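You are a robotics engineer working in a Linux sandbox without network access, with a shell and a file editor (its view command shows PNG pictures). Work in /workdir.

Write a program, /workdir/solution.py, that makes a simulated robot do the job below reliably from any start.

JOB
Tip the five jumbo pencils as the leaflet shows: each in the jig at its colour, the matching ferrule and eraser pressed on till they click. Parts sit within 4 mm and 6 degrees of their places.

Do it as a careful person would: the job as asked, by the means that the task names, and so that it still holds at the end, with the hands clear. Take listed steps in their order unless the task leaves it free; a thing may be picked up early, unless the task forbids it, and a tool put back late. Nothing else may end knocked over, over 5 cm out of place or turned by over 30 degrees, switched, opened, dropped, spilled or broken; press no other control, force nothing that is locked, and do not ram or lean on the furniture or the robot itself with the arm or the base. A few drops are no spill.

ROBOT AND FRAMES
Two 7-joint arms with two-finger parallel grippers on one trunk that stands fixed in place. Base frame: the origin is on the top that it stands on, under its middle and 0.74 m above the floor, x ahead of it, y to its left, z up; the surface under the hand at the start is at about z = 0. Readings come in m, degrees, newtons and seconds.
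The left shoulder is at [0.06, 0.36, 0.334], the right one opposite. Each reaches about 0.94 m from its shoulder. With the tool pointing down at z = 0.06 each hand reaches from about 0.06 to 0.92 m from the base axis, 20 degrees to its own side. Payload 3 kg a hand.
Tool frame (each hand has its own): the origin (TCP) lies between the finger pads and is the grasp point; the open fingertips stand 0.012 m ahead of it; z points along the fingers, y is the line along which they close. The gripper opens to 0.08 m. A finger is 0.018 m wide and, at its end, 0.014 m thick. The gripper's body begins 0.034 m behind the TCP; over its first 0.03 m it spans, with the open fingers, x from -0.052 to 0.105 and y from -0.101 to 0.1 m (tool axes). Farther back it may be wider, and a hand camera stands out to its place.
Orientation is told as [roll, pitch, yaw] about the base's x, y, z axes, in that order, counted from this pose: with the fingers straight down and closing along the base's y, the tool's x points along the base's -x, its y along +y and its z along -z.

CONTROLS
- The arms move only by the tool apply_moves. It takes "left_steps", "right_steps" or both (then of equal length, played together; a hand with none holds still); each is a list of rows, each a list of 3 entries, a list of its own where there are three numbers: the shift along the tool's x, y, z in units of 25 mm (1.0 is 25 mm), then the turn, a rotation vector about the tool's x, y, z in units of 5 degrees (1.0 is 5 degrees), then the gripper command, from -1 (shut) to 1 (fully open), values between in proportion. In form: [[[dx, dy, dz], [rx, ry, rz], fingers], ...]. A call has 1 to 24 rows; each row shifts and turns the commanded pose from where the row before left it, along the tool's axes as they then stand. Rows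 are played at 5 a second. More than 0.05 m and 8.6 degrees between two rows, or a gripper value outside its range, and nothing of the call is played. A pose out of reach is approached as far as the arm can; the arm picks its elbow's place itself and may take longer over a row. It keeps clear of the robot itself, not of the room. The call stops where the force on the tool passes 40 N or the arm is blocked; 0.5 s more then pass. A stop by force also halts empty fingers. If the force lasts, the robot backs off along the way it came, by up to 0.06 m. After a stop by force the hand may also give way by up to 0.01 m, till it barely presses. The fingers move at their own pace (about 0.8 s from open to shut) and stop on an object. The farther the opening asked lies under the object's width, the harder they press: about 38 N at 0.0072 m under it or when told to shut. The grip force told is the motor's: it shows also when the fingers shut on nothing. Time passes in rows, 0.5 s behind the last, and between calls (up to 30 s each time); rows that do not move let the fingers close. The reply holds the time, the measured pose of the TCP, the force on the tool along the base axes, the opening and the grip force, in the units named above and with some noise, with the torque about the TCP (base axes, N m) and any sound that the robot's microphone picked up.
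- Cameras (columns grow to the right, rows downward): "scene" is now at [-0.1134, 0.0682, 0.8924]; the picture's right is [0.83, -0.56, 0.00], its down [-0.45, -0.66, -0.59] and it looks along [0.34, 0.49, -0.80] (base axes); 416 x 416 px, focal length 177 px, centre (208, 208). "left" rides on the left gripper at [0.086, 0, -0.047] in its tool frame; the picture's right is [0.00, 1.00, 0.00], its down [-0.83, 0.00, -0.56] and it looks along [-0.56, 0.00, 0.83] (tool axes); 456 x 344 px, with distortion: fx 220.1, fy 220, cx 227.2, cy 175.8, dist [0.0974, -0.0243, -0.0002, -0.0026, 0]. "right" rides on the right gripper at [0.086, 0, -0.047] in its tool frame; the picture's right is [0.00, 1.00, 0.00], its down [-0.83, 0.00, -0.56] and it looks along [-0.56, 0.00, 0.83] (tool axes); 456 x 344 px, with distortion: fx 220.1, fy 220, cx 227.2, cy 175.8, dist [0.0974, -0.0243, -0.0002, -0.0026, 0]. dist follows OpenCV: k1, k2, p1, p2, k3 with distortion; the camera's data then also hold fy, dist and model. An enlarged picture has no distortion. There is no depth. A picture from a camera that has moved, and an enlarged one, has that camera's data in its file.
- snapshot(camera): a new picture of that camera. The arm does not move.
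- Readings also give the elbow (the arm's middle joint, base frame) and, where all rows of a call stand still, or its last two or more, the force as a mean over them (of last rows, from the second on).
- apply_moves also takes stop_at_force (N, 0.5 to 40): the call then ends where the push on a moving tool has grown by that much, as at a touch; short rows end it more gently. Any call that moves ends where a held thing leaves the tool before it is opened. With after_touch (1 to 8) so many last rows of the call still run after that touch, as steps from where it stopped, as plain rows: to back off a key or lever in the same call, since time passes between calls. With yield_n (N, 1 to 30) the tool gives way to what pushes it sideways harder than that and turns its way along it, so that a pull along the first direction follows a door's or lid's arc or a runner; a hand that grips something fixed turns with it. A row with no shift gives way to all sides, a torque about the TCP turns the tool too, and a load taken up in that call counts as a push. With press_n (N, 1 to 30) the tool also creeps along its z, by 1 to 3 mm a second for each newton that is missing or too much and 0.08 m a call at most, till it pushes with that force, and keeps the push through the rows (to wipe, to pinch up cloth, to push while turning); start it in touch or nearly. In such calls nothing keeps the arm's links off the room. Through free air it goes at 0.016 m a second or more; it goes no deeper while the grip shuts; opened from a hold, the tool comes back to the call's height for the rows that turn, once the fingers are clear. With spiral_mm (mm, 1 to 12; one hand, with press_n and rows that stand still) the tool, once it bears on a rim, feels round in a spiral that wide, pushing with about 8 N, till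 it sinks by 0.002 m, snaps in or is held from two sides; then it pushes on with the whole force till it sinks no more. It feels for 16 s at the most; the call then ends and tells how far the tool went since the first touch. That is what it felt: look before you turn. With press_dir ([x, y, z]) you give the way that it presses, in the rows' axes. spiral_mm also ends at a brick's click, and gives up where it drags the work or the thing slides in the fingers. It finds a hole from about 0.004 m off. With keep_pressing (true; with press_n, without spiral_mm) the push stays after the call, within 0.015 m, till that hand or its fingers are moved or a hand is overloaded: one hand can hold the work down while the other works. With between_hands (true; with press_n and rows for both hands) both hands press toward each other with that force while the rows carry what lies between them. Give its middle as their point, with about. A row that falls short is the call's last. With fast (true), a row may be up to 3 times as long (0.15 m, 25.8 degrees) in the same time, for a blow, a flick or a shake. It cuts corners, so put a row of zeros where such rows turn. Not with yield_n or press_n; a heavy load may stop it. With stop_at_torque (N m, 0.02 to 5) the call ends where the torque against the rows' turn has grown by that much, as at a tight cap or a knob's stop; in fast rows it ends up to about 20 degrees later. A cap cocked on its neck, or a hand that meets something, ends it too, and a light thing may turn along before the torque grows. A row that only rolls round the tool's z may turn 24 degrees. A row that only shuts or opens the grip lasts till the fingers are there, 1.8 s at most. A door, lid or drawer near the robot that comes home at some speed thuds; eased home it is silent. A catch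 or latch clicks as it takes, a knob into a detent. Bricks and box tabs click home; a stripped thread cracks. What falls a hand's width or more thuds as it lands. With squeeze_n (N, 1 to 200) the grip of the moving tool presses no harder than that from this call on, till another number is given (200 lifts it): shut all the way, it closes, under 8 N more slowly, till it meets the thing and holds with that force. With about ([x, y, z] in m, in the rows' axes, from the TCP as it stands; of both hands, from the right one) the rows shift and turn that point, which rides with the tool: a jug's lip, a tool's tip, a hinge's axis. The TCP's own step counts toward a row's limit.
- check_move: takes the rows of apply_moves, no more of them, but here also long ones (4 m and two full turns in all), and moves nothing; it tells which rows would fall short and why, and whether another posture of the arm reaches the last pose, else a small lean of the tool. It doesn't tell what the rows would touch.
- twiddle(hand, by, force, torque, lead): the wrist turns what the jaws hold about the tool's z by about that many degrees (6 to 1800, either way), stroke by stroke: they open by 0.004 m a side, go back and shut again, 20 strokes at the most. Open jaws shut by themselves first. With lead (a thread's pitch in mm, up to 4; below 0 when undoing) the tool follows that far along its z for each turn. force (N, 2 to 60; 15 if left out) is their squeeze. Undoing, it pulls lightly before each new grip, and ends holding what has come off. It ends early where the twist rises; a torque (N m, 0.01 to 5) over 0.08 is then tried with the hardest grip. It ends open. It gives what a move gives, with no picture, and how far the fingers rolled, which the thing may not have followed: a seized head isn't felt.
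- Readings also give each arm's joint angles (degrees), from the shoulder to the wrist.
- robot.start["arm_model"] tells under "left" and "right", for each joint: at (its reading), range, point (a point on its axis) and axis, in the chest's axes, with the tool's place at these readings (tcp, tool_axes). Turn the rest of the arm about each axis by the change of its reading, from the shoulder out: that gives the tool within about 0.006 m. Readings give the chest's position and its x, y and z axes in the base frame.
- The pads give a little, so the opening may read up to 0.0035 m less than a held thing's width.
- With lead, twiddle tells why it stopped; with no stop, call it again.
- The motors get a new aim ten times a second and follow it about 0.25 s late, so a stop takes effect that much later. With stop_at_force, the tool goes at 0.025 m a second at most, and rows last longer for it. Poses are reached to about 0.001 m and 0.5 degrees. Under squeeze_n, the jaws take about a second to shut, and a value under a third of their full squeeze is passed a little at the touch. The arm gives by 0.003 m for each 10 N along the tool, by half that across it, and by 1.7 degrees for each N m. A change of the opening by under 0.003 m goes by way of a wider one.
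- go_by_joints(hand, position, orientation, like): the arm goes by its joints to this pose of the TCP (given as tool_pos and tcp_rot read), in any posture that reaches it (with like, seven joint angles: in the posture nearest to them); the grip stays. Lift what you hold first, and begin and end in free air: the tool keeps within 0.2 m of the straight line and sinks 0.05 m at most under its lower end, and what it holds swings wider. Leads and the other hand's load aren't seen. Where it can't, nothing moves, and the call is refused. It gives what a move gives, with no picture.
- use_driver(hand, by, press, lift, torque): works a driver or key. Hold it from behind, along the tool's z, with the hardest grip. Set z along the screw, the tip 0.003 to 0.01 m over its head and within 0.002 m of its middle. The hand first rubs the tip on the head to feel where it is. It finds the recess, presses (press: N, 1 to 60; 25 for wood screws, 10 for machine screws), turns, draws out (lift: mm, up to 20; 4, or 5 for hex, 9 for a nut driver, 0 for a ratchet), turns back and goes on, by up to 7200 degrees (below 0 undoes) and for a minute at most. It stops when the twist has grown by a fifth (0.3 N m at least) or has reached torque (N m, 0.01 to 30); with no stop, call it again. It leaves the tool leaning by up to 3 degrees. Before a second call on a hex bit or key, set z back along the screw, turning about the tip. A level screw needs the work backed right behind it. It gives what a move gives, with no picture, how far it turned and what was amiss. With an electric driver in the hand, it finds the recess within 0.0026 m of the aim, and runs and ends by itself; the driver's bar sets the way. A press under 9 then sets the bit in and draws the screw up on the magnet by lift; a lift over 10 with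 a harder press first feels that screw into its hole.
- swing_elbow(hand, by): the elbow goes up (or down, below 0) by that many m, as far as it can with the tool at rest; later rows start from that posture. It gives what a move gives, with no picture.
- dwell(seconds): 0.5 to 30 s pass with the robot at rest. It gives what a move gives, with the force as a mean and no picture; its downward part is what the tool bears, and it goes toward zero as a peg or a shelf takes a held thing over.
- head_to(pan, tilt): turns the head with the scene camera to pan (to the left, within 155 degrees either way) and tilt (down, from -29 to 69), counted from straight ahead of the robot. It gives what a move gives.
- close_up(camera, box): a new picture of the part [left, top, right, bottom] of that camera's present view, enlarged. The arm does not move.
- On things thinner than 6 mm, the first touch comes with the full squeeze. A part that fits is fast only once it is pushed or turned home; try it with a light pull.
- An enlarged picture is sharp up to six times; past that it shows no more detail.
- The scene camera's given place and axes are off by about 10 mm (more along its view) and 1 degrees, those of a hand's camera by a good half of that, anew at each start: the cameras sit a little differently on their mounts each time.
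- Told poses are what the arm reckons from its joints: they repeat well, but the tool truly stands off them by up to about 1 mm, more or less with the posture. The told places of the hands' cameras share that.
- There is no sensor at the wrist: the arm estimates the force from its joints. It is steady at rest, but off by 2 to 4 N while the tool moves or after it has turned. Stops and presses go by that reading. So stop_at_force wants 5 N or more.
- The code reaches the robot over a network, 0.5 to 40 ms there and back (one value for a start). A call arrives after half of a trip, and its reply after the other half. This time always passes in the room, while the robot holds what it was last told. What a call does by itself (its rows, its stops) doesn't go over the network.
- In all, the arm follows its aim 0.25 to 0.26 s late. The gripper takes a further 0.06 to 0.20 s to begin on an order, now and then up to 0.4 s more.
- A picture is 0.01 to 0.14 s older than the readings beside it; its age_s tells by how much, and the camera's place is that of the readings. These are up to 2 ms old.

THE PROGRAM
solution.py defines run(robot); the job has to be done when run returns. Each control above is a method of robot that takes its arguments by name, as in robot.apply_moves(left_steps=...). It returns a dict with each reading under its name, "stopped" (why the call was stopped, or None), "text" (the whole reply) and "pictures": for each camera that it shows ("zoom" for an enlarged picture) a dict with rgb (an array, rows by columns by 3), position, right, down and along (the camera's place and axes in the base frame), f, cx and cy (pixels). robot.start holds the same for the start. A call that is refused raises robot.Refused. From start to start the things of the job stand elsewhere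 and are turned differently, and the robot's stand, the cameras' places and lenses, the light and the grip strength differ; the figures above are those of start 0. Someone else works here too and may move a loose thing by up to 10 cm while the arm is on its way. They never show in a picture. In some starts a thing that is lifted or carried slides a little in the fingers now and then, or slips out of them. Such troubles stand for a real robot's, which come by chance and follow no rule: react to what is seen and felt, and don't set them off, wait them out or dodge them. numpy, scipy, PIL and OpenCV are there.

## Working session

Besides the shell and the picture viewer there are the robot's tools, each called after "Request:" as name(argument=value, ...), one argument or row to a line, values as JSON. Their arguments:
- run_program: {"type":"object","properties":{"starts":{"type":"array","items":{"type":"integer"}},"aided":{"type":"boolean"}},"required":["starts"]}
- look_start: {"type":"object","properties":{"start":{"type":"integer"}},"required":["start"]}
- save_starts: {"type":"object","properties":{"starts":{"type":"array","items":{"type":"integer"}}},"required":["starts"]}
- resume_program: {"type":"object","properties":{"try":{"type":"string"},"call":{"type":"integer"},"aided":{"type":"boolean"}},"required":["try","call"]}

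Start 0 reads:
time: 0.0
left_tool_pos: [0.069, 0.7796, 0.3362]
left_tcp_rot: [-0.1, 0.1, -0.3]
left_force: [0.0, 0.0, 0.0]
left_torque: [0.0, 0.0, 0.0]
left_opening: 0.0801
left_gripper_force: 0.0
left_joint angles: [-87.6, -22.4, -1.1, 141.4, -0.6, 61.0, -88.6]
left_elbow: [0.0571, 0.3159, 0.6581]
right_tool_pos: [0.4856, 0.012, 0.318]
right_tcp_rot: [0.0, 0.0, -0.1]
right_force: [0.0, 0.0, 0.0]
right_torque: [0.0, 0.0, 0.0]
right_opening: 0.0801
right_gripper_force: 0.1
right_joint angles: [36.6, 3.7, 4.7, 116.1, -0.3, 60.2, 41.5]
right_elbow: [0.138, -0.2939, 0.6441]
chest position: [0.0001, -0.0002, 0.3341]
chest axes: [[1.0, 0.0, 0.0], [0.0, 1.0, 0.0], [0.0, 0.0, 1.0]]
head pan, tilt: [55.6, 53.5]
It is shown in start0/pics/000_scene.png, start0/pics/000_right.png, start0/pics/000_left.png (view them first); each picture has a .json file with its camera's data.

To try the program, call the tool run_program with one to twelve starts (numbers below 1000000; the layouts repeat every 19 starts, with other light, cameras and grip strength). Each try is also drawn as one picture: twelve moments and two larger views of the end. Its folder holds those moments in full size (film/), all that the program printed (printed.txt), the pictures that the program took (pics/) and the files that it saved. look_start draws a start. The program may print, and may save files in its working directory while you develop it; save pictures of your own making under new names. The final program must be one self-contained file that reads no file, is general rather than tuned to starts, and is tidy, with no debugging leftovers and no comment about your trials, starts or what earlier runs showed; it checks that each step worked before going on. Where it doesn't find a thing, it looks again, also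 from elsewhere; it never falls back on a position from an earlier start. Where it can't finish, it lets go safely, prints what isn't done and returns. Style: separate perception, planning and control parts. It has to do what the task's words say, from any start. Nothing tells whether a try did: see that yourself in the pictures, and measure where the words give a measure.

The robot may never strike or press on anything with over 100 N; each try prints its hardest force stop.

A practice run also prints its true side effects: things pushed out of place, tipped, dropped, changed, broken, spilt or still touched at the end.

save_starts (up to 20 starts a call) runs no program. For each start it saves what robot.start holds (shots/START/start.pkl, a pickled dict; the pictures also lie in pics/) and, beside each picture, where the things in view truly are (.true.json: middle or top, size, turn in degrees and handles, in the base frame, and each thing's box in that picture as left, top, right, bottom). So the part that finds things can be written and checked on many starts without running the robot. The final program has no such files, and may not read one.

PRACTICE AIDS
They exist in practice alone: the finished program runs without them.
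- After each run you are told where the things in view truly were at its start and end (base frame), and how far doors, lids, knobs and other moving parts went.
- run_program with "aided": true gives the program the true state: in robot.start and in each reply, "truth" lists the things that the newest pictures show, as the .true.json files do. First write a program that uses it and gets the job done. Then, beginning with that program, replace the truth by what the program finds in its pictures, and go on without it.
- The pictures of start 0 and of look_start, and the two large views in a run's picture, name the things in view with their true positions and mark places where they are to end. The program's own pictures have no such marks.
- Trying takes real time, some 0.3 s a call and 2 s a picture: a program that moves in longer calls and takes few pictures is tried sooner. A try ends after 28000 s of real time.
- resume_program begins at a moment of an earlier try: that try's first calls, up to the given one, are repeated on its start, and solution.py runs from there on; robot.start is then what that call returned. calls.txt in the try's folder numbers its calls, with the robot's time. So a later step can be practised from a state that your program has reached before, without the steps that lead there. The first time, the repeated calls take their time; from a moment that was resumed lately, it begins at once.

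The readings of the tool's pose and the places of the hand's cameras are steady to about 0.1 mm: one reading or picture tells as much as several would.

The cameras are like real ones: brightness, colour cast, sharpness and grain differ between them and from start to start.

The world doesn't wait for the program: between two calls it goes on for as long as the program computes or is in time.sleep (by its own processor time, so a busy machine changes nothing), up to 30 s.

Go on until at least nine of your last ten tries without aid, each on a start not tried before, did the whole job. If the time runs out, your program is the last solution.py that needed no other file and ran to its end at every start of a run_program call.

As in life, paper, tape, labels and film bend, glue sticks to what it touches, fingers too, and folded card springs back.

```bash
cd /workdir; ls -laR . | head -50; cat start0/pics/*.json; nproc; free -g
```

```text
.:
total 16
drwxr-xr-x  4 agent agent 4096 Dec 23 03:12 .
drwxr-xr-x 22 root  root  4096 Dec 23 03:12 ..
drwxr-xr-x  2 agent agent 4096 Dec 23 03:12 pics
drwxr-xr-x  3 agent agent 4096 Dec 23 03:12 start0

./pics:
total 8
drwxr-xr-x 2 agent agent 4096 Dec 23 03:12 .
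drwxr-xr-x 4 agent agent 4096 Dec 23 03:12 ..

./start0:
total 12
drwxr-xr-x 3 agent agent 4096 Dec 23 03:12 .
drwxr-xr-x 4 agent agent 4096 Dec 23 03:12 ..
drwxr-xr-x 2 agent agent 4096 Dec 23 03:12 pics

./start0/pics:
total 740
drwxr-xr-x 2 agent agent   4096 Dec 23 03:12 .
drwxr-xr-x 3 agent agent   4096 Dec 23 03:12 ..
-rw-r--r-- 1 agent agent    276 Jan  1  1970 000_left.json
-rw-r--r-- 1 agent agent 223761 Jan  1  1970 000_left.png
-rw-r--r-- 1 agent agent    277 Jan  1  1970 000_right.json
-rw-r--r-- 1 agent agent 237717 Jan  1  1970 000_right.png
-rw-r--r-- 1 agent agent    198 Jan  1  1970 000_scene.json
-rw-r--r-- 1 agent agent 269254 Jan  1  1970 000_scene.png
{"position": [-0.0162, 0.7791, 0.3831], "right": [0.0059, 1.0, -0.0019], "down": [0.827, -0.0039, 0.5623], "along": [0.5622, -0.0049, -0.827], "f": 220.1, "cx": 227.2, "cy": 175.8, "fy": 220.0, "dist": [0.0974, -0.0243, -0.0002, -0.0026, 0], "model": "radial", "age_s": 0.028}{"position": [0.3999, 0.0117, 0.3663], "right": [0.0031, 1.0, -0.0002], "down": [0.8264, -0.0025, 0.5631], "along": [0.5631, -0.0019, -0.8264], "f": 220.1, "cx": 227.2, "cy": 175.8, "fy": 220.0, "dist": [0.0974, -0.0243, -0.0002, -0.0026, 0], "model": "radial", "age_s": 0.031}{"position": [-0.1134, 0.0682, 0.8924], "right": [0.8253, -0.5647, 0.0], "down": [-0.454, -0.6635, -0.5947], "along": [0.3358, 0.4908, -0.8039], "f": 176.9, "cx": 208.0, "cy": 208.0, "age_s": 0.045}2
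               total        used        free      shared  buff/cache   available
Mem:               3           0           3           0           0           3
Swap:              0           0           0
```

View /workdir/start0/pics/000_scene.png

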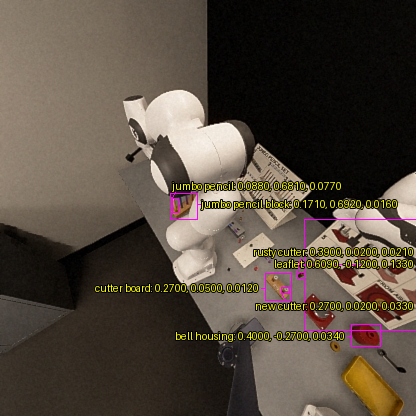

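View /workdir/start0/pics/000_right.png

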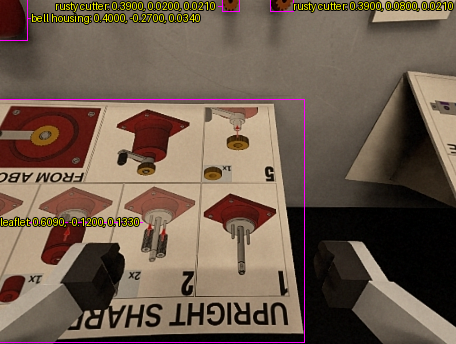

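View /workdir/start0/pics/000_left.png

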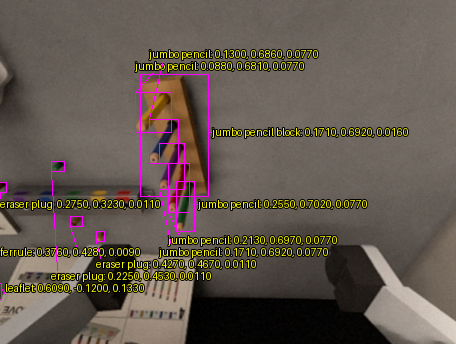

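Request:
save_starts(
  starts=[0,1,2,3,4,5,6,7,8,9,10,11,12,13,14,15,16,17,18],
)

```text
shots/0: start.pkl, pics/000_scene.true.json, pics/000_right.true.json, pics/000_left.true.json
shots/1: start.pkl, pics/000_scene.true.json, pics/000_right.true.json, pics/000_left.true.json
shots/2: start.pkl, pics/000_scene.true.json, pics/000_right.true.json, pics/000_left.true.json
shots/3: start.pkl, pics/000_scene.true.json, pics/000_right.true.json, pics/000_left.true.json
shots/4: start.pkl, pics/000_scene.true.json, pics/000_right.true.json, pics/000_left.true.json
shots/5: start.pkl, pics/000_scene.true.json, pics/000_right.true.json, pics/000_left.true.json
shots/6: start.pkl, pics/000_scene.true.json, pics/000_right.true.json, pics/000_left.true.json
shots/7: start.pkl, pics/000_scene.true.json, pics/000_right.true.json, pics/000_left.true.json
shots/8: start.pkl, pics/000_scene.true.json, pics/000_right.true.json, pics/000_left.true.json
shots/9: start.pkl, pics/000_scene.true.json, pics/000_right.true.json, pics/000_left.true.json
shots/10: start.pkl, pics/000_scene.true.json, pics/000_right.true.json, pics/000_left.true.json
shots/11: start.pkl, pics/000_scene.true.json, pics/000_right.true.json, pics/000_left.true.json
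shots/12: start.pkl, pics/000_scene.true.json, pics/000_right.true.json, pics/000_left.true.json
shots/13: start.pkl, pics/000_scene.true.json, pics/000_right.true.json, pics/000_left.true.json
shots/14: start.pkl, pics/000_scene.true.json, pics/000_right.true.json, pics/000_left.true.json
shots/15: start.pkl, pics/000_scene.true.json, pics/000_right.true.json, pics/000_left.true.json
shots/16: start.pkl, pics/000_scene.true.json, pics/000_right.true.json, pics/000_left.true.json
shots/17: start.pkl, pics/000_scene.true.json, pics/000_right.true.json, pics/000_left.true.json
shots/18: start.pkl, pics/000_scene.true.json, pics/000_right.true.json, pics/000_left.true.json
```

Request:
look_start(
  start=1,
)

```text
time: 0.0
left_tool_pos: [0.588, 0.2536, 0.3478]
left_tcp_rot: [0.0, 0.0, 0.0]
left_force: [0.0, 0.0, 0.0]
left_torque: [0.0, 0.0, 0.0]
left_opening: 0.0801
left_gripper_force: 0.0
left_joint angles: [7.3, -2.2, 4.0, 118.7, 0.2, 63.4, 11.3]
left_elbow: [0.1289, 0.345, 0.6529]
right_tool_pos: [0.4921, -0.2444, 0.2981]
right_tcp_rot: [0.0, 0.0, 0.0]
right_force: [0.0, 0.0, 0.0]
right_torque: [0.0, 0.0, 0.0]
right_opening: 0.0801
right_gripper_force: 0.0
right_joint angles: [7.2, -15.0, 7.5, 140.3, 2.4, 54.6, 13.1]
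right_elbow: [0.0559, -0.3501, 0.6599]
chest position: [-0.0, 0.0, 0.3339]
chest axes: [[1.0, 0.0, 0.0], [0.0, 1.0, 0.0], [0.0, 0.0, 1.0]]
head pan, tilt: [1.5, 65.4]
pictures: runs/002_start1/pics/000_scene.png, runs/002_start1/pics/000_right.png, runs/002_start1/pics/000_left.png
```

```bash
cd /workdir; for f in shots/0/pics/*.true.json shots/1/pics/*.true.json; do echo $f; python3 -c "
import json,sys
d=json.load(open('$f'))
print(type(d))
for t in (d if isinstance(d,list) else d.items()): print(t)
"; done; python3 -c "
import pickle
d=pickle.load(open('shots/1/start.pkl','rb'))
for k,v in d.items():
    if k!='pictures': print(k,':',v)
for k,v in d['pictures'].items(): print(k,{a:(b if a!='rgb' else b.shape) for a,b in v.items()})
"; python3 -V; pip list 2>/dev/null
```

```text
shots/0/pics/000_left.true.json
<class 'dict'>
('time_s', 0.0)
('things', [{'name': 'jumbo pencil', 'centre': [0.213, 0.697, 0.077], 'size': [0.014, 0.012, 0.138], 'yaw': -83.0, 'tilt': 0, 'foot_top_z': [0.008, 0.146], 'box': [168, 163, 189, 212]}, {'name': 'jumbo pencil', 'centre': [0.088, 0.681, 0.077], 'size': [0.014, 0.012, 0.138], 'yaw': -58.0, 'tilt': 0, 'foot_top_z': [0.008, 0.146], 'box': [135, 92, 171, 132]}, {'name': 'jumbo pencil', 'centre': [0.255, 0.702, 0.077], 'size': [0.014, 0.012, 0.138], 'yaw': -33.0, 'tilt': 0, 'foot_top_z': [0.008, 0.146], 'box': [176, 181, 194, 231]}, {'name': 'jumbo pencil', 'centre': [0.13, 0.686, 0.077], 'size': [0.014, 0.012, 0.138], 'yaw': -8.0, 'tilt': 0, 'foot_top_z': [0.008, 0.146], 'box': [149, 119, 178, 163]}, {'name': 'jumbo pencil', 'centre': [0.171, 0.692, 0.077], 'size': [0.014, 0.012, 0.138], 'yaw': 17.0, 'tilt': 0, 'foot_top_z': [0.008, 0.146], 'box': [159, 143, 184, 189]}, {'name': 'eraser plug', 'centre': [0.275, 0.323, 0.011], 'size':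 [0.011, 0.011, 0.021], 'yaw': -91.0, 'tilt': 0, 'foot_top_z': [0.0, 0.021], 'box': [-9, 182, 6, 192]}, {'name': 'ferrule', 'centre': [0.376, 0.428, 0.009], 'size': [0.014, 0.014, 0.018], 'yaw': -179.0, 'tilt': 0, 'foot_top_z': [0.0, 0.018], 'box': [70, 216, 82, 226]}, {'name': 'eraser plug', 'centre': [0.427, 0.467, 0.011], 'size': [0.011, 0.011, 0.021], 'yaw': -176.0, 'tilt': 0, 'foot_top_z': [0.0, 0.021], 'box': [96, 231, 104, 241]}, {'name': 'eraser plug', 'centre': [0.225, 0.453, 0.011], 'size': [0.011, 0.011, 0.021], 'yaw': 116.0, 'tilt': 0, 'foot_top_z': [0.0, 0.021], 'box': [51, 161, 64, 171]}, {'name': 'leaflet', 'centre': [0.609, -0.12, 0.133], 'size': [0.42, 0.193, 0.265], 'yaw': -90.0, 'tilt': 0, 'foot_top_z': [0.0, 0.265], 'box': [-15, 283, 1, 299]}, {'name': 'rusty cutter', 'centre': [0.39, 0.02, 0.021], 'size': [0.018, 0.018, 0.042], 'yaw': -90.0, 'tilt': 0, 'foot_top_z': [0.0, 0.042]}, {'name': 'rusty cutter', 'centre': [0.39, 0.08, 0.021], 'size': [0.018, 0.018, 0.042], 'yaw': -90.0, 'tilt': 0, 'foot_top_z': [0.0, 0.042]}, {'name': 'jumbo pencil block', 'centre': [0.171, 0.692, 0.016], 'size': [0.06, 0.216, 0.032], 'yaw': -83.0, 'tilt': 0, 'foot_top_z': [0.0, 0.032], 'box': [140, 74, 208, 196]}, {'name': 'new cutter', 'centre': [0.27, 0.02, 0.033], 'size': [0.018, 0.018, 0.042], 'yaw': -90.0, 'tilt': 0, 'foot_top_z': [0.012, 0.054]}, {'name': 'cutter board', 'centre': [0.27, 0.05, 0.012], 'size': [0.11, 0.05, 0.024], 'yaw': -90.0, 'tilt': 0, 'foot_top_z': [0.0, 0.024]}, {'name': 'bell housing', 'centre': [0.4, -0.27, 0.034], 'size': [0.066, 0.066, 0.068], 'yaw': -90.0, 'tilt': 0, 'foot_top_z': [0.0, 0.068]}])
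shots/0/pics/000_right.true.json
<class 'dict'>
('time_s', 0.0)
('things', [{'name': 'jumbo pencil', 'centre': [0.213, 0.697, 0.077], 'size': [0.014, 0.012, 0.138], 'yaw': -83.0, 'tilt': 0, 'foot_top_z': [0.008, 0.146]}, {'name': 'jumbo pencil', 'centre': [0.088, 0.681, 0.077], 'size': [0.014, 0.012, 0.138], 'yaw': -58.0, 'tilt': 0, 'foot_top_z': [0.008, 0.146]}, {'name': 'jumbo pencil', 'centre': [0.255, 0.702, 0.077], 'size': [0.014, 0.012, 0.138], 'yaw': -33.0, 'tilt': 0, 'foot_top_z': [0.008, 0.146]}, {'name': 'jumbo pencil', 'centre': [0.13, 0.686, 0.077], 'size': [0.014, 0.012, 0.138], 'yaw': -8.0, 'tilt': 0, 'foot_top_z': [0.008, 0.146]}, {'name': 'jumbo pencil', 'centre': [0.171, 0.692, 0.077], 'size': [0.014, 0.012, 0.138], 'yaw': 17.0, 'tilt': 0, 'foot_top_z': [0.008, 0.146]}, {'name': 'eraser plug', 'centre': [0.275, 0.323, 0.011], 'size': [0.011, 0.011, 0.021], 'yaw': -91.0, 'tilt': 0, 'foot_top_z': [0.0, 0.021]}, {'name': 'ferrule', 'centre': [0.376, 0.428, 0.009], 'size': [0.014, 0.014, 0.018], 'yaw': -179.0, 'tilt': 0, 'foot_top_z': [0.0, 0.018]}, {'name': 'eraser plug', 'centre': [0.427, 0.467, 0.011], 'size': [0.011, 0.011, 0.021], 'yaw': -176.0, 'tilt': 0, 'foot_top_z': [0.0, 0.021]}, {'name': 'eraser plug', 'centre': [0.225, 0.453, 0.011], 'size': [0.011, 0.011, 0.021], 'yaw': 116.0, 'tilt': 0, 'foot_top_z': [0.0, 0.021]}, {'name': 'leaflet', 'centre': [0.609, -0.12, 0.133], 'size': [0.42, 0.193, 0.265], 'yaw': -90.0, 'tilt': 0, 'foot_top_z': [0.0, 0.265], 'box': [-17, 99, 304, 342]}, {'name': 'rusty cutter', 'centre': [0.39, 0.02, 0.021], 'size': [0.018, 0.018, 0.042], 'yaw': -90.0, 'tilt': 0, 'foot_top_z': [0.0, 0.042], 'box': [222, -1, 239, 11]}, {'name': 'rusty cutter', 'centre': [0.39, 0.08, 0.021], 'size': [0.018, 0.018, 0.042], 'yaw': -90.0, 'tilt':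 0, 'foot_top_z': [0.0, 0.042], 'box': [270, -2, 293, 11]}, {'name': 'jumbo pencil block', 'centre': [0.171, 0.692, 0.016], 'size': [0.06, 0.216, 0.032], 'yaw': -83.0, 'tilt': 0, 'foot_top_z': [0.0, 0.032]}, {'name': 'new cutter', 'centre': [0.27, 0.02, 0.033], 'size': [0.018, 0.018, 0.042], 'yaw': -90.0, 'tilt': 0, 'foot_top_z': [0.012, 0.054]}, {'name': 'cutter board', 'centre': [0.27, 0.05, 0.012], 'size': [0.11, 0.05, 0.024], 'yaw': -90.0, 'tilt': 0, 'foot_top_z': [0.0, 0.024]}, {'name': 'bell housing', 'centre': [0.4, -0.27, 0.034], 'size': [0.066, 0.066, 0.068], 'yaw': -90.0, 'tilt': 0, 'foot_top_z': [0.0, 0.068], 'box': [-17, -9, 27, 40]}])
shots/0/pics/000_scene.true.json
<class 'dict'>
('time_s', 0.0)
('things', [{'name': 'jumbo pencil', 'centre': [0.213, 0.697, 0.077], 'size': [0.014, 0.012, 0.138], 'yaw': -83.0, 'tilt': 0, 'foot_top_z': [0.008, 0.146]}, {'name': 'jumbo pencil', 'centre': [0.088, 0.681, 0.077], 'size': [0.014, 0.012, 0.138], 'yaw': -58.0, 'tilt': 0, 'foot_top_z': [0.008, 0.146], 'box': [172, 198, 178, 212]}, {'name': 'jumbo pencil', 'centre': [0.255, 0.702, 0.077], 'size': [0.014, 0.012, 0.138], 'yaw': -33.0, 'tilt': 0, 'foot_top_z': [0.008, 0.146]}, {'name': 'jumbo pencil', 'centre': [0.13, 0.686, 0.077], 'size': [0.014, 0.012, 0.138], 'yaw': -8.0, 'tilt': 0, 'foot_top_z': [0.008, 0.146]}, {'name': 'jumbo pencil', 'centre': [0.171, 0.692, 0.077], 'size': [0.014, 0.012, 0.138], 'yaw': 17.0, 'tilt': 0, 'foot_top_z': [0.008, 0.146]}, {'name': 'eraser plug', 'centre': [0.275, 0.323, 0.011], 'size': [0.011, 0.011, 0.021], 'yaw': -91.0, 'tilt': 0, 'foot_top_z': [0.0, 0.021]}, {'name': 'ferrule', 'centre': [0.376, 0.428, 0.009], 'size': [0.014, 0.014, 0.018], 'yaw': -179.0, 'tilt': 0, 'foot_top_z': [0.0, 0.018]}, {'name': 'eraser plug', 'centre': [0.427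, 0.467, 0.011], 'size': [0.011, 0.011, 0.021], 'yaw': -176.0, 'tilt': 0, 'foot_top_z': [0.0, 0.021]}, {'name': 'eraser plug', 'centre': [0.225, 0.453, 0.011], 'size': [0.011, 0.011, 0.021], 'yaw': 116.0, 'tilt': 0, 'foot_top_z': [0.0, 0.021]}, {'name': 'leaflet', 'centre': [0.609, -0.12, 0.133], 'size': [0.42, 0.193, 0.265], 'yaw': -90.0, 'tilt': 0, 'foot_top_z': [0.0, 0.265], 'box': [304, 219, 416, 330]}, {'name': 'rusty cutter', 'centre': [0.39, 0.02, 0.021], 'size': [0.018, 0.018, 0.042], 'yaw': -90.0, 'tilt': 0, 'foot_top_z': [0.0, 0.042], 'box': [297, 272, 304, 278]}, {'name': 'rusty cutter', 'centre': [0.39, 0.08, 0.021], 'size': [0.018, 0.018, 0.042], 'yaw': -90.0, 'tilt': 0, 'foot_top_z': [0.0, 0.042]}, {'name': 'jumbo pencil block', 'centre': [0.171, 0.692, 0.016], 'size': [0.06, 0.216, 0.032], 'yaw': -83.0, 'tilt': 0, 'foot_top_z': [0.0, 0.032], 'box': [170, 193, 197, 219]}, {'name': 'new cutter', 'centre': [0.27, 0.02, 0.033], 'size': [0.018, 0.018, 0.042], 'yaw': -90.0, 'tilt': 0, 'foot_top_z': [0.012, 0.054], 'box': [281, 287, 289, 293]}, {'name': 'cutter board', 'centre': [0.27, 0.05, 0.012], 'size': [0.11, 0.05, 0.024], 'yaw': -90.0, 'tilt': 0, 'foot_top_z': [0.0, 0.024], 'box': [265, 273, 291, 300]}, {'name': 'bell housing', 'centre': [0.4, -0.27, 0.034], 'size': [0.066, 0.066, 0.068], 'yaw': -90.0, 'tilt': 0, 'foot_top_z': [0.0, 0.068], 'box': [351, 324, 380, 346]}])
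shots/1/pics/000_left.true.json
<class 'dict'>
('time_s', 0.0)
('things', [{'name': 'jumbo pencil', 'centre': [0.379, 0.249, 0.077], 'size': [0.014, 0.012, 0.138], 'yaw': -81.0, 'tilt': 0, 'foot_top_z': [0.008, 0.146]}, {'name': 'jumbo pencil', 'centre': [0.255, 0.23, 0.077], 'size': [0.014, 0.012, 0.138], 'yaw': -56.0, 'tilt': 0, 'foot_top_z': [0.008, 0.146]}, {'name': 'jumbo pencil', 'centre': [0.421, 0.256, 0.077], 'size': [0.014, 0.012, 0.138], 'yaw': -31.0, 'tilt': 0, 'foot_top_z': [0.008, 0.146]}, {'name': 'jumbo pencil', 'centre': [0.296, 0.236, 0.077], 'size': [0.014, 0.012, 0.138], 'yaw': -6.0, 'tilt': 0, 'foot_top_z': [0.008, 0.146]}, {'name': 'jumbo pencil', 'centre': [0.338, 0.243, 0.077], 'size': [0.014, 0.012, 0.138], 'yaw': 19.0, 'tilt': 0, 'foot_top_z': [0.008, 0.146]}, {'name': 'ferrule', 'centre': [0.381, -0.125, 0.009], 'size': [0.014, 0.014, 0.018], 'yaw': -88.0, 'tilt': 0, 'foot_top_z': [0.0, 0.018]}, {'name': 'ferrule', 'centre': [0.425, -0.293, 0.009], 'size': [0.014, 0.014, 0.018], 'yaw': -144.0, 'tilt': 0, 'foot_top_z': [0.0, 0.018]}, {'name': 'eraser plug', 'centre': [0.441, -0.241, 0.011], 'size': [0.011, 0.011, 0.021], 'yaw': 57.0, 'tilt': 0, 'foot_top_z': [0.0, 0.021]}, {'name': 'leaflet', 'centre': [0.61, 0.077, 0.133], 'size': [0.42, 0.193, 0.265], 'yaw': -88.0, 'tilt': 0, 'foot_top_z': [0.0, 0.265], 'box': [-17, 12, 269, 245]}, {'name': 'rusty cutter', 'centre': [0.39, -0.37, 0.021], 'size': [0.018, 0.018, 0.042], 'yaw': -90.0, 'tilt': 0, 'foot_top_z': [0.0, 0.042]}, {'name': 'rusty cutter', 'centre': [0.39, -0.43, 0.021], 'size': [0.018, 0.018, 0.042], 'yaw': -90.0, 'tilt': 0, 'foot_top_z': [0.0, 0.042]}, {'name': 'tip board', 'centre': [0.305, -0.205, 0.006], 'size': [0.09, 0.216, 0.012], 'yaw': -90.0, 'tilt': 0, 'foot_top_z': [0.0, 0.012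]}, {'name': 'cutter board', 'centre': [0.27, -0.4, 0.012], 'size': [0.11, 0.05, 0.024], 'yaw': -90.0, 'tilt': 0, 'foot_top_z': [0.0, 0.024]}, {'name': 'leaflet', 'centre': [0.609, -0.57, 0.133], 'size': [0.42, 0.193, 0.265], 'yaw': -90.0, 'tilt': 0, 'foot_top_z': [0.0, 0.265]}, {'name': 'jumbo pencil block', 'centre': [0.338, 0.243, 0.016], 'size': [0.06, 0.216, 0.032], 'yaw': -81.0, 'tilt': 0, 'foot_top_z': [0.0, 0.032]}])
shots/1/pics/000_right.true.json
<class 'dict'>
('time_s', 0.0)
('things', [{'name': 'jumbo pencil', 'centre': [0.379, 0.249, 0.077], 'size': [0.014, 0.012, 0.138], 'yaw': -81.0, 'tilt': 0, 'foot_top_z': [0.008, 0.146]}, {'name': 'jumbo pencil', 'centre': [0.255, 0.23, 0.077], 'size': [0.014, 0.012, 0.138], 'yaw': -56.0, 'tilt': 0, 'foot_top_z': [0.008, 0.146]}, {'name': 'jumbo pencil', 'centre': [0.421, 0.256, 0.077], 'size': [0.014, 0.012, 0.138], 'yaw': -31.0, 'tilt': 0, 'foot_top_z': [0.008, 0.146]}, {'name': 'jumbo pencil', 'centre': [0.296, 0.236, 0.077], 'size': [0.014, 0.012, 0.138], 'yaw': -6.0, 'tilt': 0, 'foot_top_z': [0.008, 0.146]}, {'name': 'jumbo pencil', 'centre': [0.338, 0.243, 0.077], 'size': [0.014, 0.012, 0.138], 'yaw': 19.0, 'tilt': 0, 'foot_top_z': [0.008, 0.146]}, {'name': 'ferrule', 'centre': [0.381, -0.125, 0.009], 'size': [0.014, 0.014, 0.018], 'yaw': -88.0, 'tilt': 0, 'foot_top_z': [0.0, 0.018], 'box': [320, -3, 337, 4]}, {'name': 'ferrule', 'centre': [0.425, -0.293, 0.009], 'size': [0.014, 0.014, 0.018], 'yaw': -144.0, 'tilt': 0, 'foot_top_z': [0.0, 0.018], 'box': [181, 34, 194, 48]}, {'name': 'eraser plug', 'centre': [0.441, -0.241, 0.011], 'size': [0.011, 0.011, 0.021], 'yaw': 57.0, 'tilt': 0, 'foot_top_z': [0.0, 0.021], 'box': [223, 51, 232, 62]}, {'name': 'leaflet', 'centre': [0.61, 0.077, 0.133], 'size': [0.42, 0.193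, 0.265], 'yaw': -88.0, 'tilt': 0, 'foot_top_z': [0.0, 0.265], 'box': [279, 109, 467, 359]}, {'name': 'rusty cutter', 'centre': [0.39, -0.37, 0.021], 'size': [0.018, 0.018, 0.042], 'yaw': -90.0, 'tilt': 0, 'foot_top_z': [0.0, 0.042], 'box': [95, -5, 129, 12]}, {'name': 'rusty cutter', 'centre': [0.39, -0.43, 0.021], 'size': [0.018, 0.018, 0.042], 'yaw': -90.0, 'tilt': 0, 'foot_top_z': [0.0, 0.042], 'box': [34, -8, 77, 9]}, {'name': 'tip board', 'centre': [0.305, -0.205, 0.006], 'size': [0.09, 0.216, 0.012], 'yaw': -90.0, 'tilt': 0, 'foot_top_z': [0.0, 0.012], 'box': [220, -2, 298, 31]}, {'name': 'cutter board', 'centre': [0.27, -0.4, 0.012], 'size': [0.11, 0.05, 0.024], 'yaw': -90.0, 'tilt': 0, 'foot_top_z': [0.0, 0.024]}, {'name': 'leaflet', 'centre': [0.609, -0.57, 0.133], 'size': [0.42, 0.193, 0.265], 'yaw': -90.0, 'tilt': 0, 'foot_top_z': [0.0, 0.265], 'box': [-17, 101, 168, 361]}, {'name': 'jumbo pencil block', 'centre': [0.338, 0.243, 0.016], 'size': [0.06, 0.216, 0.032], 'yaw': -81.0, 'tilt': 0, 'foot_top_z': [0.0, 0.032]}])
shots/1/pics/000_scene.true.json
<class 'dict'>
('time_s', 0.0)
('things', [{'name': 'jumbo pencil', 'centre': [0.379, 0.249, 0.077], 'size': [0.014, 0.012, 0.138], 'yaw': -81.0, 'tilt': 0, 'foot_top_z': [0.008, 0.146], 'box': [160, 178, 167, 192]}, {'name': 'jumbo pencil', 'centre': [0.255, 0.23, 0.077], 'size': [0.014, 0.012, 0.138], 'yaw': -56.0, 'tilt': 0, 'foot_top_z': [0.008, 0.146], 'box': [160, 201, 168, 213]}, {'name': 'jumbo pencil', 'centre': [0.421, 0.256, 0.077], 'size': [0.014, 0.012, 0.138], 'yaw': -31.0, 'tilt': 0, 'foot_top_z': [0.008, 0.146], 'box': [160, 171, 167, 185]}, {'name': 'jumbo pencil', 'centre': [0.296, 0.236, 0.077], 'size': [0.014, 0.012, 0.138], 'yaw': -6.0, 'tilt': 0, 'foot_top_z': [0.008, 0.146], 'box': [160,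 193, 168, 206]}, {'name': 'jumbo pencil', 'centre': [0.338, 0.243, 0.077], 'size': [0.014, 0.012, 0.138], 'yaw': 19.0, 'tilt': 0, 'foot_top_z': [0.008, 0.146], 'box': [160, 186, 168, 199]}, {'name': 'ferrule', 'centre': [0.381, -0.125, 0.009], 'size': [0.014, 0.014, 0.018], 'yaw': -88.0, 'tilt': 0, 'foot_top_z': [0.0, 0.018]}, {'name': 'ferrule', 'centre': [0.425, -0.293, 0.009], 'size': [0.014, 0.014, 0.018], 'yaw': -144.0, 'tilt': 0, 'foot_top_z': [0.0, 0.018]}, {'name': 'eraser plug', 'centre': [0.441, -0.241, 0.011], 'size': [0.011, 0.011, 0.021], 'yaw': 57.0, 'tilt': 0, 'foot_top_z': [0.0, 0.021]}, {'name': 'leaflet', 'centre': [0.61, 0.077, 0.133], 'size': [0.42, 0.193, 0.265], 'yaw': -88.0, 'tilt': 0, 'foot_top_z': [0.0, 0.265], 'box': [154, 117, 239, 174]}, {'name': 'rusty cutter', 'centre': [0.39, -0.37, 0.021], 'size': [0.018, 0.018, 0.042], 'yaw': -90.0, 'tilt': 0, 'foot_top_z': [0.0, 0.042]}, {'name': 'rusty cutter', 'centre': [0.39, -0.43, 0.021], 'size': [0.018, 0.018, 0.042], 'yaw': -90.0, 'tilt': 0, 'foot_top_z': [0.0, 0.042]}, {'name': 'tip board', 'centre': [0.305, -0.205, 0.006], 'size': [0.09, 0.216, 0.012], 'yaw': -90.0, 'tilt': 0, 'foot_top_z': [0.0, 0.012], 'box': [239, 189, 259, 226]}, {'name': 'cutter board', 'centre': [0.27, -0.4, 0.012], 'size': [0.11, 0.05, 0.024], 'yaw': -90.0, 'tilt': 0, 'foot_top_z': [0.0, 0.024], 'box': [275, 208, 297, 218]}, {'name': 'leaflet', 'centre': [0.609, -0.57, 0.133], 'size': [0.42, 0.193, 0.265], 'yaw': -90.0, 'tilt': 0, 'foot_top_z': [0.0, 0.265], 'box': [269, 130, 362, 176]}, {'name': 'jumbo pencil block', 'centre': [0.338, 0.243, 0.016], 'size': [0.06, 0.216, 0.032], 'yaw': -81.0, 'tilt': 0, 'foot_top_z': [0.0, 0.032], 'box': [160, 180, 174, 219]}])
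stopped : None
text : time: 0.0
left_tool_pos: [0.588, 0.2536, 0.3478]
left_tcp_rot: [0.0, 0.0, 0.0]
left_force: [0.0, 0.0, 0.0]
left_torque: [0.0, 0.0, 0.0]
left_opening: 0.0801
left_gripper_force: 0.0
left_joint angles: [7.3, -2.2, 4.0, 118.7, 0.2, 63.4, 11.3]
left_elbow: [0.1289, 0.345, 0.6529]
right_tool_pos: [0.4921, -0.2444, 0.2981]
right_tcp_rot: [0.0, 0.0, 0.0]
right_force: [0.0, 0.0, 0.0]
right_torque: [0.0, 0.0, 0.0]
right_opening: 0.0801
right_gripper_force: 0.0
right_joint angles: [7.2, -15.0, 7.5, 140.3, 2.4, 54.6, 13.1]
right_elbow: [0.0559, -0.3501, 0.6599]
chest position: [-0.0, 0.0, 0.3339]
chest axes: [[1.0, 0.0, 0.0], [0.0, 1.0, 0.0], [0.0, 0.0, 1.0]]
head pan, tilt: [1.5, 65.4]
time : 0.0
left_tool_pos : [0.588, 0.2536, 0.3478]
left_tcp_rot : [0.0, 0.0, 0.0]
left_force : [0.0, 0.0, 0.0]
left_torque : [0.0, 0.0, 0.0]
left_opening : 0.0801
left_gripper_force : 0.0
left_joint angles : [7.3, -2.2, 4.0, 118.7, 0.2, 63.4, 11.3]
left_elbow : [0.1289, 0.345, 0.6529]
right_tool_pos : [0.4921, -0.2444, 0.2981]
right_tcp_rot : [0.0, 0.0, 0.0]
right_force : [0.0, 0.0, 0.0]
right_torque : [0.0, 0.0, 0.0]
right_opening : 0.0801
right_gripper_force : 0.0
right_joint angles : [7.2, -15.0, 7.5, 140.3, 2.4, 54.6, 13.1]
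right_elbow : [0.0559, -0.3501, 0.6599]
chest position : [-0.0, 0.0, 0.3339]
chest axes : [[1.0, 0.0, 0.0], [0.0, 1.0, 0.0], [0.0, 0.0, 1.0]]
head pan, tilt : [1.5, 65.4]
arm_model : {'left': {'at': [7.34, -2.18, 4.0, 118.75, 0.17, 63.44, 11.27], 'range': [[-164.0, 164.0], [-99.0, 99.0], [-164.0, 164.0], [6.0, 174.0], [-164.0, 164.0], [-33.0, 179.0], [-209.0, 119.0]], 'point': [[0.06, 0.36, 0.0], [0.06, 0.36, 0.0], [0.0481, 0.3615, 0.3158], [0.1289, 0.3453, 0.3189], [0.5019, 0.2707, 0.2209], [0.5019, 0.2707, 0.2209], [0.5881, 0.2536, 0.1139]], 'axis': [[0.0, 0.0, -1.0], [0.1278, 0.9918, 0.0], [0.0377, -0.0049, -0.9993], [0.1967, 0.9805, 0.0027], [-0.8771, 0.1748, 0.4474], [0.1954, 0.9807, 0.0001], [0.0003, -0.0001, 1.0]], 'slides': [False, False, False, False, False, False, False], 'tcp': [0.5881, 0.2536, 0.0139], 'tool_axes': [[-1.0, 0.0, 0.0003], [0.0, 1.0, 0.0001], [-0.0003, 0.0001, -1.0]]}, 'right': {'at': [7.23, -14.99, 7.54, 140.3, 2.39, 54.62, 13.12], 'range': [[-164.0, 164.0], [-99.0, 99.0], [-164.0, 164.0], [6.0, 174.0], [-164.0, 164.0], [-33.0, 179.0], [-209.0, 119.0]], 'point': [[0.06, -0.36, 0.0], [0.06, -0.36, 0.0], [-0.0211, -0.3703, 0.3053], [0.0559, -0.3496, 0.3264], [0.4065, -0.2643, 0.1711], [0.4065, -0.2643, 0.1711], [0.4921, -0.2444, 0.0641]], 'axis': [[0.0, 0.0, 1.0], [-0.1258, 0.9921, 0.0], [-0.2566, -0.0325, 0.966], [-0.2504, 0.9675, -0.0339], [0.7937, 0.1851, -0.5794], [-0.2271, 0.9739, 0.0], [-0.0004, -0.0001, -1.0]], 'slides': [False, False, False, False, False, False, False], 'tcp': [0.4921, -0.2444, -0.0359], 'tool_axes': [[-1.0, -0.0001, 0.0004], [-0.0001, 1.0, -0.0001], [-0.0004, -0.0001, -1.0]]}}
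scene {'position': array([-0.0935,  0.0017,  0.8769]), 'right': array([ 0.0254, -0.9997,  0.    ]), 'down': array([-0.9088, -0.0231, -0.4166]), 'along': array([ 0.4165,  0.0106, -0.9091]), 'f': 175.8, 'cx': 208.0, 'cy': 208.0, 'age_s': 0.04, 'rgb': (416, 416, 3)}
right {'position': array([ 0.4071, -0.2444,  0.3464]), 'right': array([ 1.0e-04,  1.0e+00, -1.1e-03]), 'down': array([8.280e-01, 5.000e-04, 5.608e-01]), 'along': array([ 0.5608, -0.001 , -0.828 ]), 'f': 220.1, 'cx': 227.2, 'cy': 175.8, 'fy': 220.0, 'dist': array([ 0.0974, -0.0243, -0.0002, -0.0026,  0.    ]), 'model': 'radial', 'age_s': 0.032, 'rgb': (344, 456, 3)}
left {'position': array([0.5032, 0.2532, 0.3946]), 'right': array([-1.e-04,  1.e+00, -1.e-03]), 'down': array([8.278e-01, 7.000e-04, 5.609e-01]), 'along': array([ 5.609e-01, -8.000e-04, -8.278e-01]), 'f': 220.1, 'cx': 227.2, 'cy': 175.8, 'fy': 220.0, 'dist': array([ 0.0974, -0.0243, -0.0002, -0.0026,  0.    ]), 'model': 'radial', 'age_s': 0.052, 'rgb': (344, 456, 3)}
Python 3.13.15
```

View /workdir/runs/002_start1/pics/000_scene.png

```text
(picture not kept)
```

View /workdir/runs/002_start1/pics/000_left.png

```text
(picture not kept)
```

View /workdir/runs/002_start1/pics/000_right.png

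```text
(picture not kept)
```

```bash
cd /workdir; cat > surv.py <<'E'
import json,pickle,numpy as np
from PIL import Image
ims=[]
for s in range(19):
    d=json.load(open(f'shots/{s}/pics/000_scene.true.json'))
    st=pickle.load(open(f'shots/{s}/start.pkl','rb'))
    print('==',s,st['left_tool_pos'],st['right_tool_pos'],st['head pan, tilt'],st['chest position'], [k for k in d if k not in('things','time_s')])
    by={}
    for t in d['things']:
        by.setdefault(t['name'],[]).append(t)
    for n,l in by.items():
        if n=='jumbo pencil': continue
        print('  ',n,l[0]['size'],[(t['centre'],t['yaw'])+((t['tilt'],) if t['tilt'] else ()) for t in l],[ (k,l[0][k]) for k in l[0] if k not in ('name','centre','size','yaw','tilt','foot_top_z','box')])
    ims.append(st['pictures']['scene']['rgb'])
ims.append(ims[0]*0)
Image.fromarray(np.vstack([np.hstack(ims[i*4:i*4+4]) for i in range(3)])).save('pics/all1.png')
Image.fromarray(np.vstack([np.hstack(ims[i*4:i*4+4]) for i in range(3,5)])).save('pics/all2.png')
E
python3 surv.py
```

```text
== 0 [0.069, 0.7796, 0.3362] [0.4856, 0.012, 0.318] [55.6, 53.5] [0.0001, -0.0002, 0.3341] []
   eraser plug [0.011, 0.011, 0.021] [([0.275, 0.323, 0.011], -91.0), ([0.427, 0.467, 0.011], -176.0), ([0.225, 0.453, 0.011], 116.0)] []
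   ferrule [0.014, 0.014, 0.018] [([0.376, 0.428, 0.009], -179.0)] []
   leaflet [0.42, 0.193, 0.265] [([0.609, -0.12, 0.133], -90.0)] []
   rusty cutter [0.018, 0.018, 0.042] [([0.39, 0.02, 0.021], -90.0), ([0.39, 0.08, 0.021], -90.0)] []
   jumbo pencil block [0.06, 0.216, 0.032] [([0.171, 0.692, 0.016], -83.0)] []
   new cutter [0.018, 0.018, 0.042] [([0.27, 0.02, 0.033], -90.0)] []
   cutter board [0.11, 0.05, 0.024] [([0.27, 0.05, 0.012], -90.0)] []
   bell housing [0.066, 0.066, 0.068] [([0.4, -0.27, 0.034], -90.0)] []
== 1 [0.588, 0.2536, 0.3478] [0.4921, -0.2444, 0.2981] [1.5, 65.4] [-0.0, 0.0, 0.3339] []
   ferrule [0.014, 0.014, 0.018] [([0.381, -0.125, 0.009], -88.0), ([0.425, -0.293, 0.009], -144.0)] []
   eraser plug [0.011, 0.011, 0.021] [([0.441, -0.241, 0.011], 57.0)] []
   leaflet [0.42, 0.193, 0.265] [([0.61, 0.077, 0.133], -88.0), ([0.609, -0.57, 0.133], -90.0)] []
   rusty cutter [0.018, 0.018, 0.042] [([0.39, -0.37, 0.021], -90.0), ([0.39, -0.43, 0.021], -90.0)] []
   tip board [0.09, 0.216, 0.012] [([0.305, -0.205, 0.006], -90.0)] []
   cutter board [0.11, 0.05, 0.024] [([0.27, -0.4, 0.012], -90.0)] []
   jumbo pencil block [0.06, 0.216, 0.032] [([0.338, 0.243, 0.016], -81.0)] []
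== 2 [0.477, 0.3022, 0.2764] [0.5653, -0.0735, 0.333] [-4.1, 68.8] [0.0, -0.0, 0.3342] []
   eraser plug [0.011, 0.011, 0.021] [([0.374, 0.085, 0.011], 98.0)] []
   leaflet [0.42, 0.193, 0.265] [([0.541, 0.097, 0.133], -94.0)] []
   jumbo pencil block [0.06, 0.216, 0.032] [([0.273, 0.223, 0.016], -120.0)] []
== 3 [0.5207, 0.3348, 0.2672] [0.544, -0.1857, 0.3389] [7.4, 66.2] [-0.0, -0.0, 0.3338] []
   ferrule [0.014, 0.014, 0.018] [([0.593, -0.122, 0.009], 50.0)] []
   leaflet [0.42, 0.193, 0.265] [([0.569, 0.16, 0.133], -97.0), ([0.609, -0.52, 0.133], -90.0)] []
   jumbo pencil block [0.06, 0.216, 0.032] [([0.309, 0.28, 0.016], -89.0)] []
== 4 [0.4838, -0.0168, 0.2673] [0.5305, -0.4217, 0.3061] [-8.2, 63.7] [-0.0001, -0.0, 0.3339] []
   eraser plug [0.011, 0.011, 0.021] [([0.479, -0.368, 0.011], -145.0)] []
   leaflet [0.42, 0.193, 0.265] [([0.526, -0.023, 0.133], -89.0), ([0.609, -0.67, 0.133], -90.0)] []
   rusty cutter [0.018, 0.018, 0.042] [([0.39, -0.53, 0.021], -90.0)] []
   new cutter [0.018, 0.018, 0.042] [([0.27, -0.47, 0.033], -90.0), ([0.27, -0.53, 0.033], -90.0)] []
   tip board [0.09, 0.216, 0.012] [([0.305, -0.305, 0.006], -90.0)] []
   cutter board [0.11, 0.05, 0.024] [([0.27, -0.5, 0.012], -90.0)] []
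   jumbo pencil block [0.06, 0.216, 0.032] [([0.197, 0.166, 0.016], -55.0)] []
== 5 [0.5573, 0.2468, 0.3496] [0.4771, -0.2301, 0.2916] [5.2, 63.8] [0.0002, -0.0001, 0.3339] []
   eraser plug [0.011, 0.011, 0.021] [([0.409, -0.051, 0.011], 4.0)] []
   ferrule [0.014, 0.014, 0.018] [([0.411, -0.144, 0.009], 51.0)] []
   leaflet [0.42, 0.193, 0.265] [([0.584, 0.057, 0.133], -89.0)] []
   rusty cutter [0.018, 0.018, 0.042] [([0.39, -0.42, 0.021], -90.0), ([0.39, -0.48, 0.021], -90.0)] []
   tip board [0.09, 0.216, 0.012] [([0.298, -0.291, 0.006], -71.0)] []
   cutter board [0.11, 0.05, 0.024] [([0.27, -0.45, 0.012], -90.0)] []
   jumbo pencil block [0.06, 0.216, 0.032] [([0.279, 0.227, 0.016], -68.0)] []
== 6 [0.4505, 0.5329, 0.3586] [0.5282, 0.023, 0.2742] [15.9, 65.3] [0.0002, -0.0001, 0.3341] []
   ferrule [0.014, 0.014, 0.018] [([0.434, 0.03, 0.009], 53.0)] []
   leaflet [0.42, 0.193, 0.265] [([0.591, -0.054, 0.133], -81.0)] []
   tip board [0.09, 0.216, 0.012] [([0.305, -0.155, 0.006], -90.0)] []
   jumbo pencil block [0.06, 0.216, 0.032] [([0.367, 0.296, 0.016], -116.0)] []
== 7 [0.4312, 0.5154, 0.2701] [0.4787, 0.0774, 0.2719] [42.5, 60.2] [-0.0001, -0.0001, 0.3341] []
   eraser plug [0.011, 0.011, 0.021] [([0.49, 0.132, 0.011], 132.0), ([0.558, 0.174, 0.011], 172.0)] []
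   ferrule [0.014, 0.014, 0.018] [([0.388, 0.32, 0.009], 85.0)] []
   leaflet [0.42, 0.193, 0.265] [([0.566, 0.419, 0.133], -94.0), ([0.609, -0.22, 0.133], -90.0)] []
   rusty cutter [0.018, 0.018, 0.042] [([0.39, -0.02, 0.021], -90.0), ([0.39, -0.08, 0.021], -90.0)] []
   jumbo pencil block [0.06, 0.216, 0.032] [([0.277, 0.612, 0.016], -78.0)] []
   tip board [0.09, 0.216, 0.012] [([0.301, 0.139, 0.006], -91.0)] []
   cutter board [0.11, 0.05, 0.024] [([0.27, -0.05, 0.012], -90.0)] []
== 8 [0.5394, 0.1283, 0.3079] [0.4754, -0.3205, 0.2767] [-5.3, 68.8] [-0.0001, 0.0, 0.334] []
   eraser plug [0.011, 0.011, 0.021] [([0.448, -0.16, 0.011], -25.0), ([0.519, -0.428, 0.011], -164.0)] []
   ferrule [0.014, 0.014, 0.018] [([0.476, -0.209, 0.009], 151.0), ([0.378, -0.351, 0.017], -95.0), ([0.42, -0.355, 0.017], -95.0)] []
   tip board [0.09, 0.216, 0.012] [([0.376, -0.373, 0.006], -95.0)] []
   leaflet [0.42, 0.193, 0.265] [([0.605, -0.13, 0.133], -89.0)] []
   rusty cutter [0.018, 0.018, 0.042] [([0.39, -0.52, 0.021], -90.0), ([0.39, -0.58, 0.021], -90.0)] []
   jumbo pencil block [0.06, 0.216, 0.032] [([0.307, 0.135, 0.016], -64.0)] []
   cutter board [0.11, 0.05, 0.024] [([0.27, -0.55, 0.012], -90.0)] []
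== 9 [0.5217, 0.2031, 0.2638] [0.4506, -0.2558, 0.3264] [2.5, 67.2] [-0.0001, 0.0001, 0.334] []
   ferrule [0.014, 0.014, 0.018] [([0.374, -0.154, 0.009], 90.0), ([0.393, -0.098, 0.009], -100.0), ([0.439, -0.105, 0.009], -15.0)] []
   eraser plug [0.011, 0.011, 0.021] [([0.412, -0.051, 0.011], 120.0), ([0.361, -0.325, 0.011], -84.0)] []
   leaflet [0.42, 0.193, 0.265] [([0.596, -0.144, 0.133], -88.0)] []
   jumbo pencil block [0.06, 0.216, 0.032] [([0.31, 0.197, 0.016], -119.0)] []
   rusty cutter [0.018, 0.018, 0.042] [([0.39, -0.42, 0.021], -90.0), ([0.39, -0.48, 0.021], -90.0)] []
   tip board [0.09, 0.216, 0.012] [([0.305, -0.255, 0.006], -90.0)] []
   cutter board [0.11, 0.05, 0.024] [([0.27, -0.45, 0.012], -90.0)] []
== 10 [0.6428, 0.1891, 0.319] [0.5534, -0.2998, 0.3243] [2.2, 67.7] [-0.0001, -0.0, 0.3339] []
   leaflet [0.42, 0.193, 0.265] [([0.529, 0.014, 0.133], -92.0), ([0.559, -0.62, 0.133], -90.0)] []
   tip board [0.09, 0.216, 0.012] [([0.262, -0.273, 0.006], -89.0)] []
== 11 [0.5459, 0.1534, 0.2566] [0.5498, -0.3463, 0.3558] [-6.7, 65.1] [0.0001, 0.0, 0.334] []
   ferrule [0.014, 0.014, 0.018] [([0.492, -0.282, 0.009], 152.0), ([0.461, -0.174, 0.009], 62.0)] []
   leaflet [0.42, 0.193, 0.265] [([0.603, -0.019, 0.133], -92.0), ([0.609, -0.57, 0.133], -90.0)] []
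   jumbo pencil block [0.06, 0.216, 0.032] [([0.288, 0.223, 0.016], -88.0)] []
== 12 [0.4298, 0.5161, 0.2682] [0.5282, 0.0817, 0.2738] [13.7, 65.8] [-0.0001, -0.0001, 0.3339] []
   eraser plug [0.011, 0.011, 0.021] [([0.423, 0.202, 0.011], 154.0)] []
   ferrule [0.014, 0.014, 0.018] [([0.448, -0.125, 0.009], -57.0)] []
   leaflet [0.42, 0.193, 0.265] [([0.606, 0.015, 0.133], -95.0)] []
   jumbo pencil block [0.06, 0.216, 0.032] [([0.357, 0.318, 0.016], -109.0)] []
   tip board [0.09, 0.216, 0.012] [([0.305, -0.155, 0.006], -90.0)] []
== 13 [0.5269, 0.342, 0.3446] [0.6431, -0.2445, 0.2927] [-10.7, 63.8] [-0.0, -0.0, 0.3339] []
   leaflet [0.42, 0.193, 0.265] [([0.506, 0.145, 0.133], -84.0), ([0.609, -0.57, 0.133], -90.0)] []
   tip board [0.09, 0.216, 0.012] [([0.305, -0.205, 0.006], -90.0)] []
== 14 [0.6471, 0.2066, 0.329] [0.5727, -0.2971, 0.3524] [0.6, 68.8] [-0.0, -0.0, 0.3341] []
   leaflet [0.42, 0.193, 0.265] [([0.532, 0.103, 0.133], -89.0), ([0.609, -0.62, 0.133], -90.0)] []
   rusty cutter [0.018, 0.018, 0.042] [([0.39, -0.42, 0.021], -90.0), ([0.39, -0.48, 0.021], -90.0)] []
   tip board [0.09, 0.216, 0.012] [([0.319, -0.27, 0.006], -87.0)] []
== 15 [0.5441, 0.3646, 0.2696] [0.5376, -0.1557, 0.2673] [-5.4, 64.8] [0.0, 0.0, 0.3341] []
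   leaflet [0.42, 0.193, 0.265] [([0.564, 0.14, 0.133], -89.0)] []
   tip board [0.09, 0.216, 0.012] [([0.255, -0.205, 0.006], -90.0)] []
   jumbo pencil block [0.06, 0.216, 0.032] [([0.209, 0.209, 0.016], -59.0)] []
== 16 [0.6126, 0.2815, 0.2593] [0.4825, -0.2152, 0.2832] [-8.1, 66.3] [0.0001, 0.0001, 0.3339] []
   eraser plug [0.011, 0.011, 0.021] [([0.376, -0.076, 0.011], -121.0), ([0.438, -0.364, 0.011], -46.0)] []
   ferrule [0.014, 0.014, 0.018] [([0.424, -0.049, 0.009], -106.0)] []
   leaflet [0.42, 0.193, 0.265] [([0.596, -0.036, 0.133], -86.0)] []
   tip board [0.09, 0.216, 0.012] [([0.305, -0.255, 0.006], -90.0)] []
   rusty cutter [0.018, 0.018, 0.042] [([0.39, -0.42, 0.021], -90.0), ([0.39, -0.48, 0.021], -90.0)] []
   cutter board [0.11, 0.05, 0.024] [([0.27, -0.45, 0.012], -90.0)] []
== 17 [0.5928, 0.3675, 0.2805] [0.5164, -0.169, 0.2937] [-7.9, 63.7] [0.0002, 0.0001, 0.334] []
   ferrule [0.014, 0.014, 0.018] [([0.45, -0.072, 0.009], -167.0)] []
   eraser plug [0.011, 0.011, 0.021] [([0.479, -0.161, 0.011], -176.0)] []
   leaflet [0.42, 0.193, 0.265] [([0.587, 0.077, 0.133], -92.0)] []
   tip board [0.09, 0.216, 0.012] [([0.305, -0.255, 0.006], -90.0)] []
   jumbo pencil block [0.06, 0.216, 0.032] [([0.341, 0.217, 0.016], -96.0)] []
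== 18 [0.6177, 0.0444, 0.2773] [0.498, -0.4265, 0.3438] [-7.2, 62.1] [0.0001, -0.0, 0.334] []
   ferrule [0.014, 0.014, 0.018] [([0.441, -0.135, 0.009], -148.0), ([0.405, -0.276, 0.017], -89.0)] []
   eraser plug [0.011, 0.011, 0.021] [([0.422, -0.456, 0.011], 150.0)] []
   leaflet [0.42, 0.193, 0.265] [([0.605, 0.027, 0.133], -88.0), ([0.609, -0.67, 0.133], -90.0)] []
   tip board [0.09, 0.216, 0.012] [([0.405, -0.298, 0.006], -89.0)] []
   jumbo pencil block [0.06, 0.216, 0.032] [([0.36, 0.159, 0.016], -107.0)] []
   cutter board [0.11, 0.05, 0.024] [([0.27, -0.5, 0.012], -90.0)] []
```

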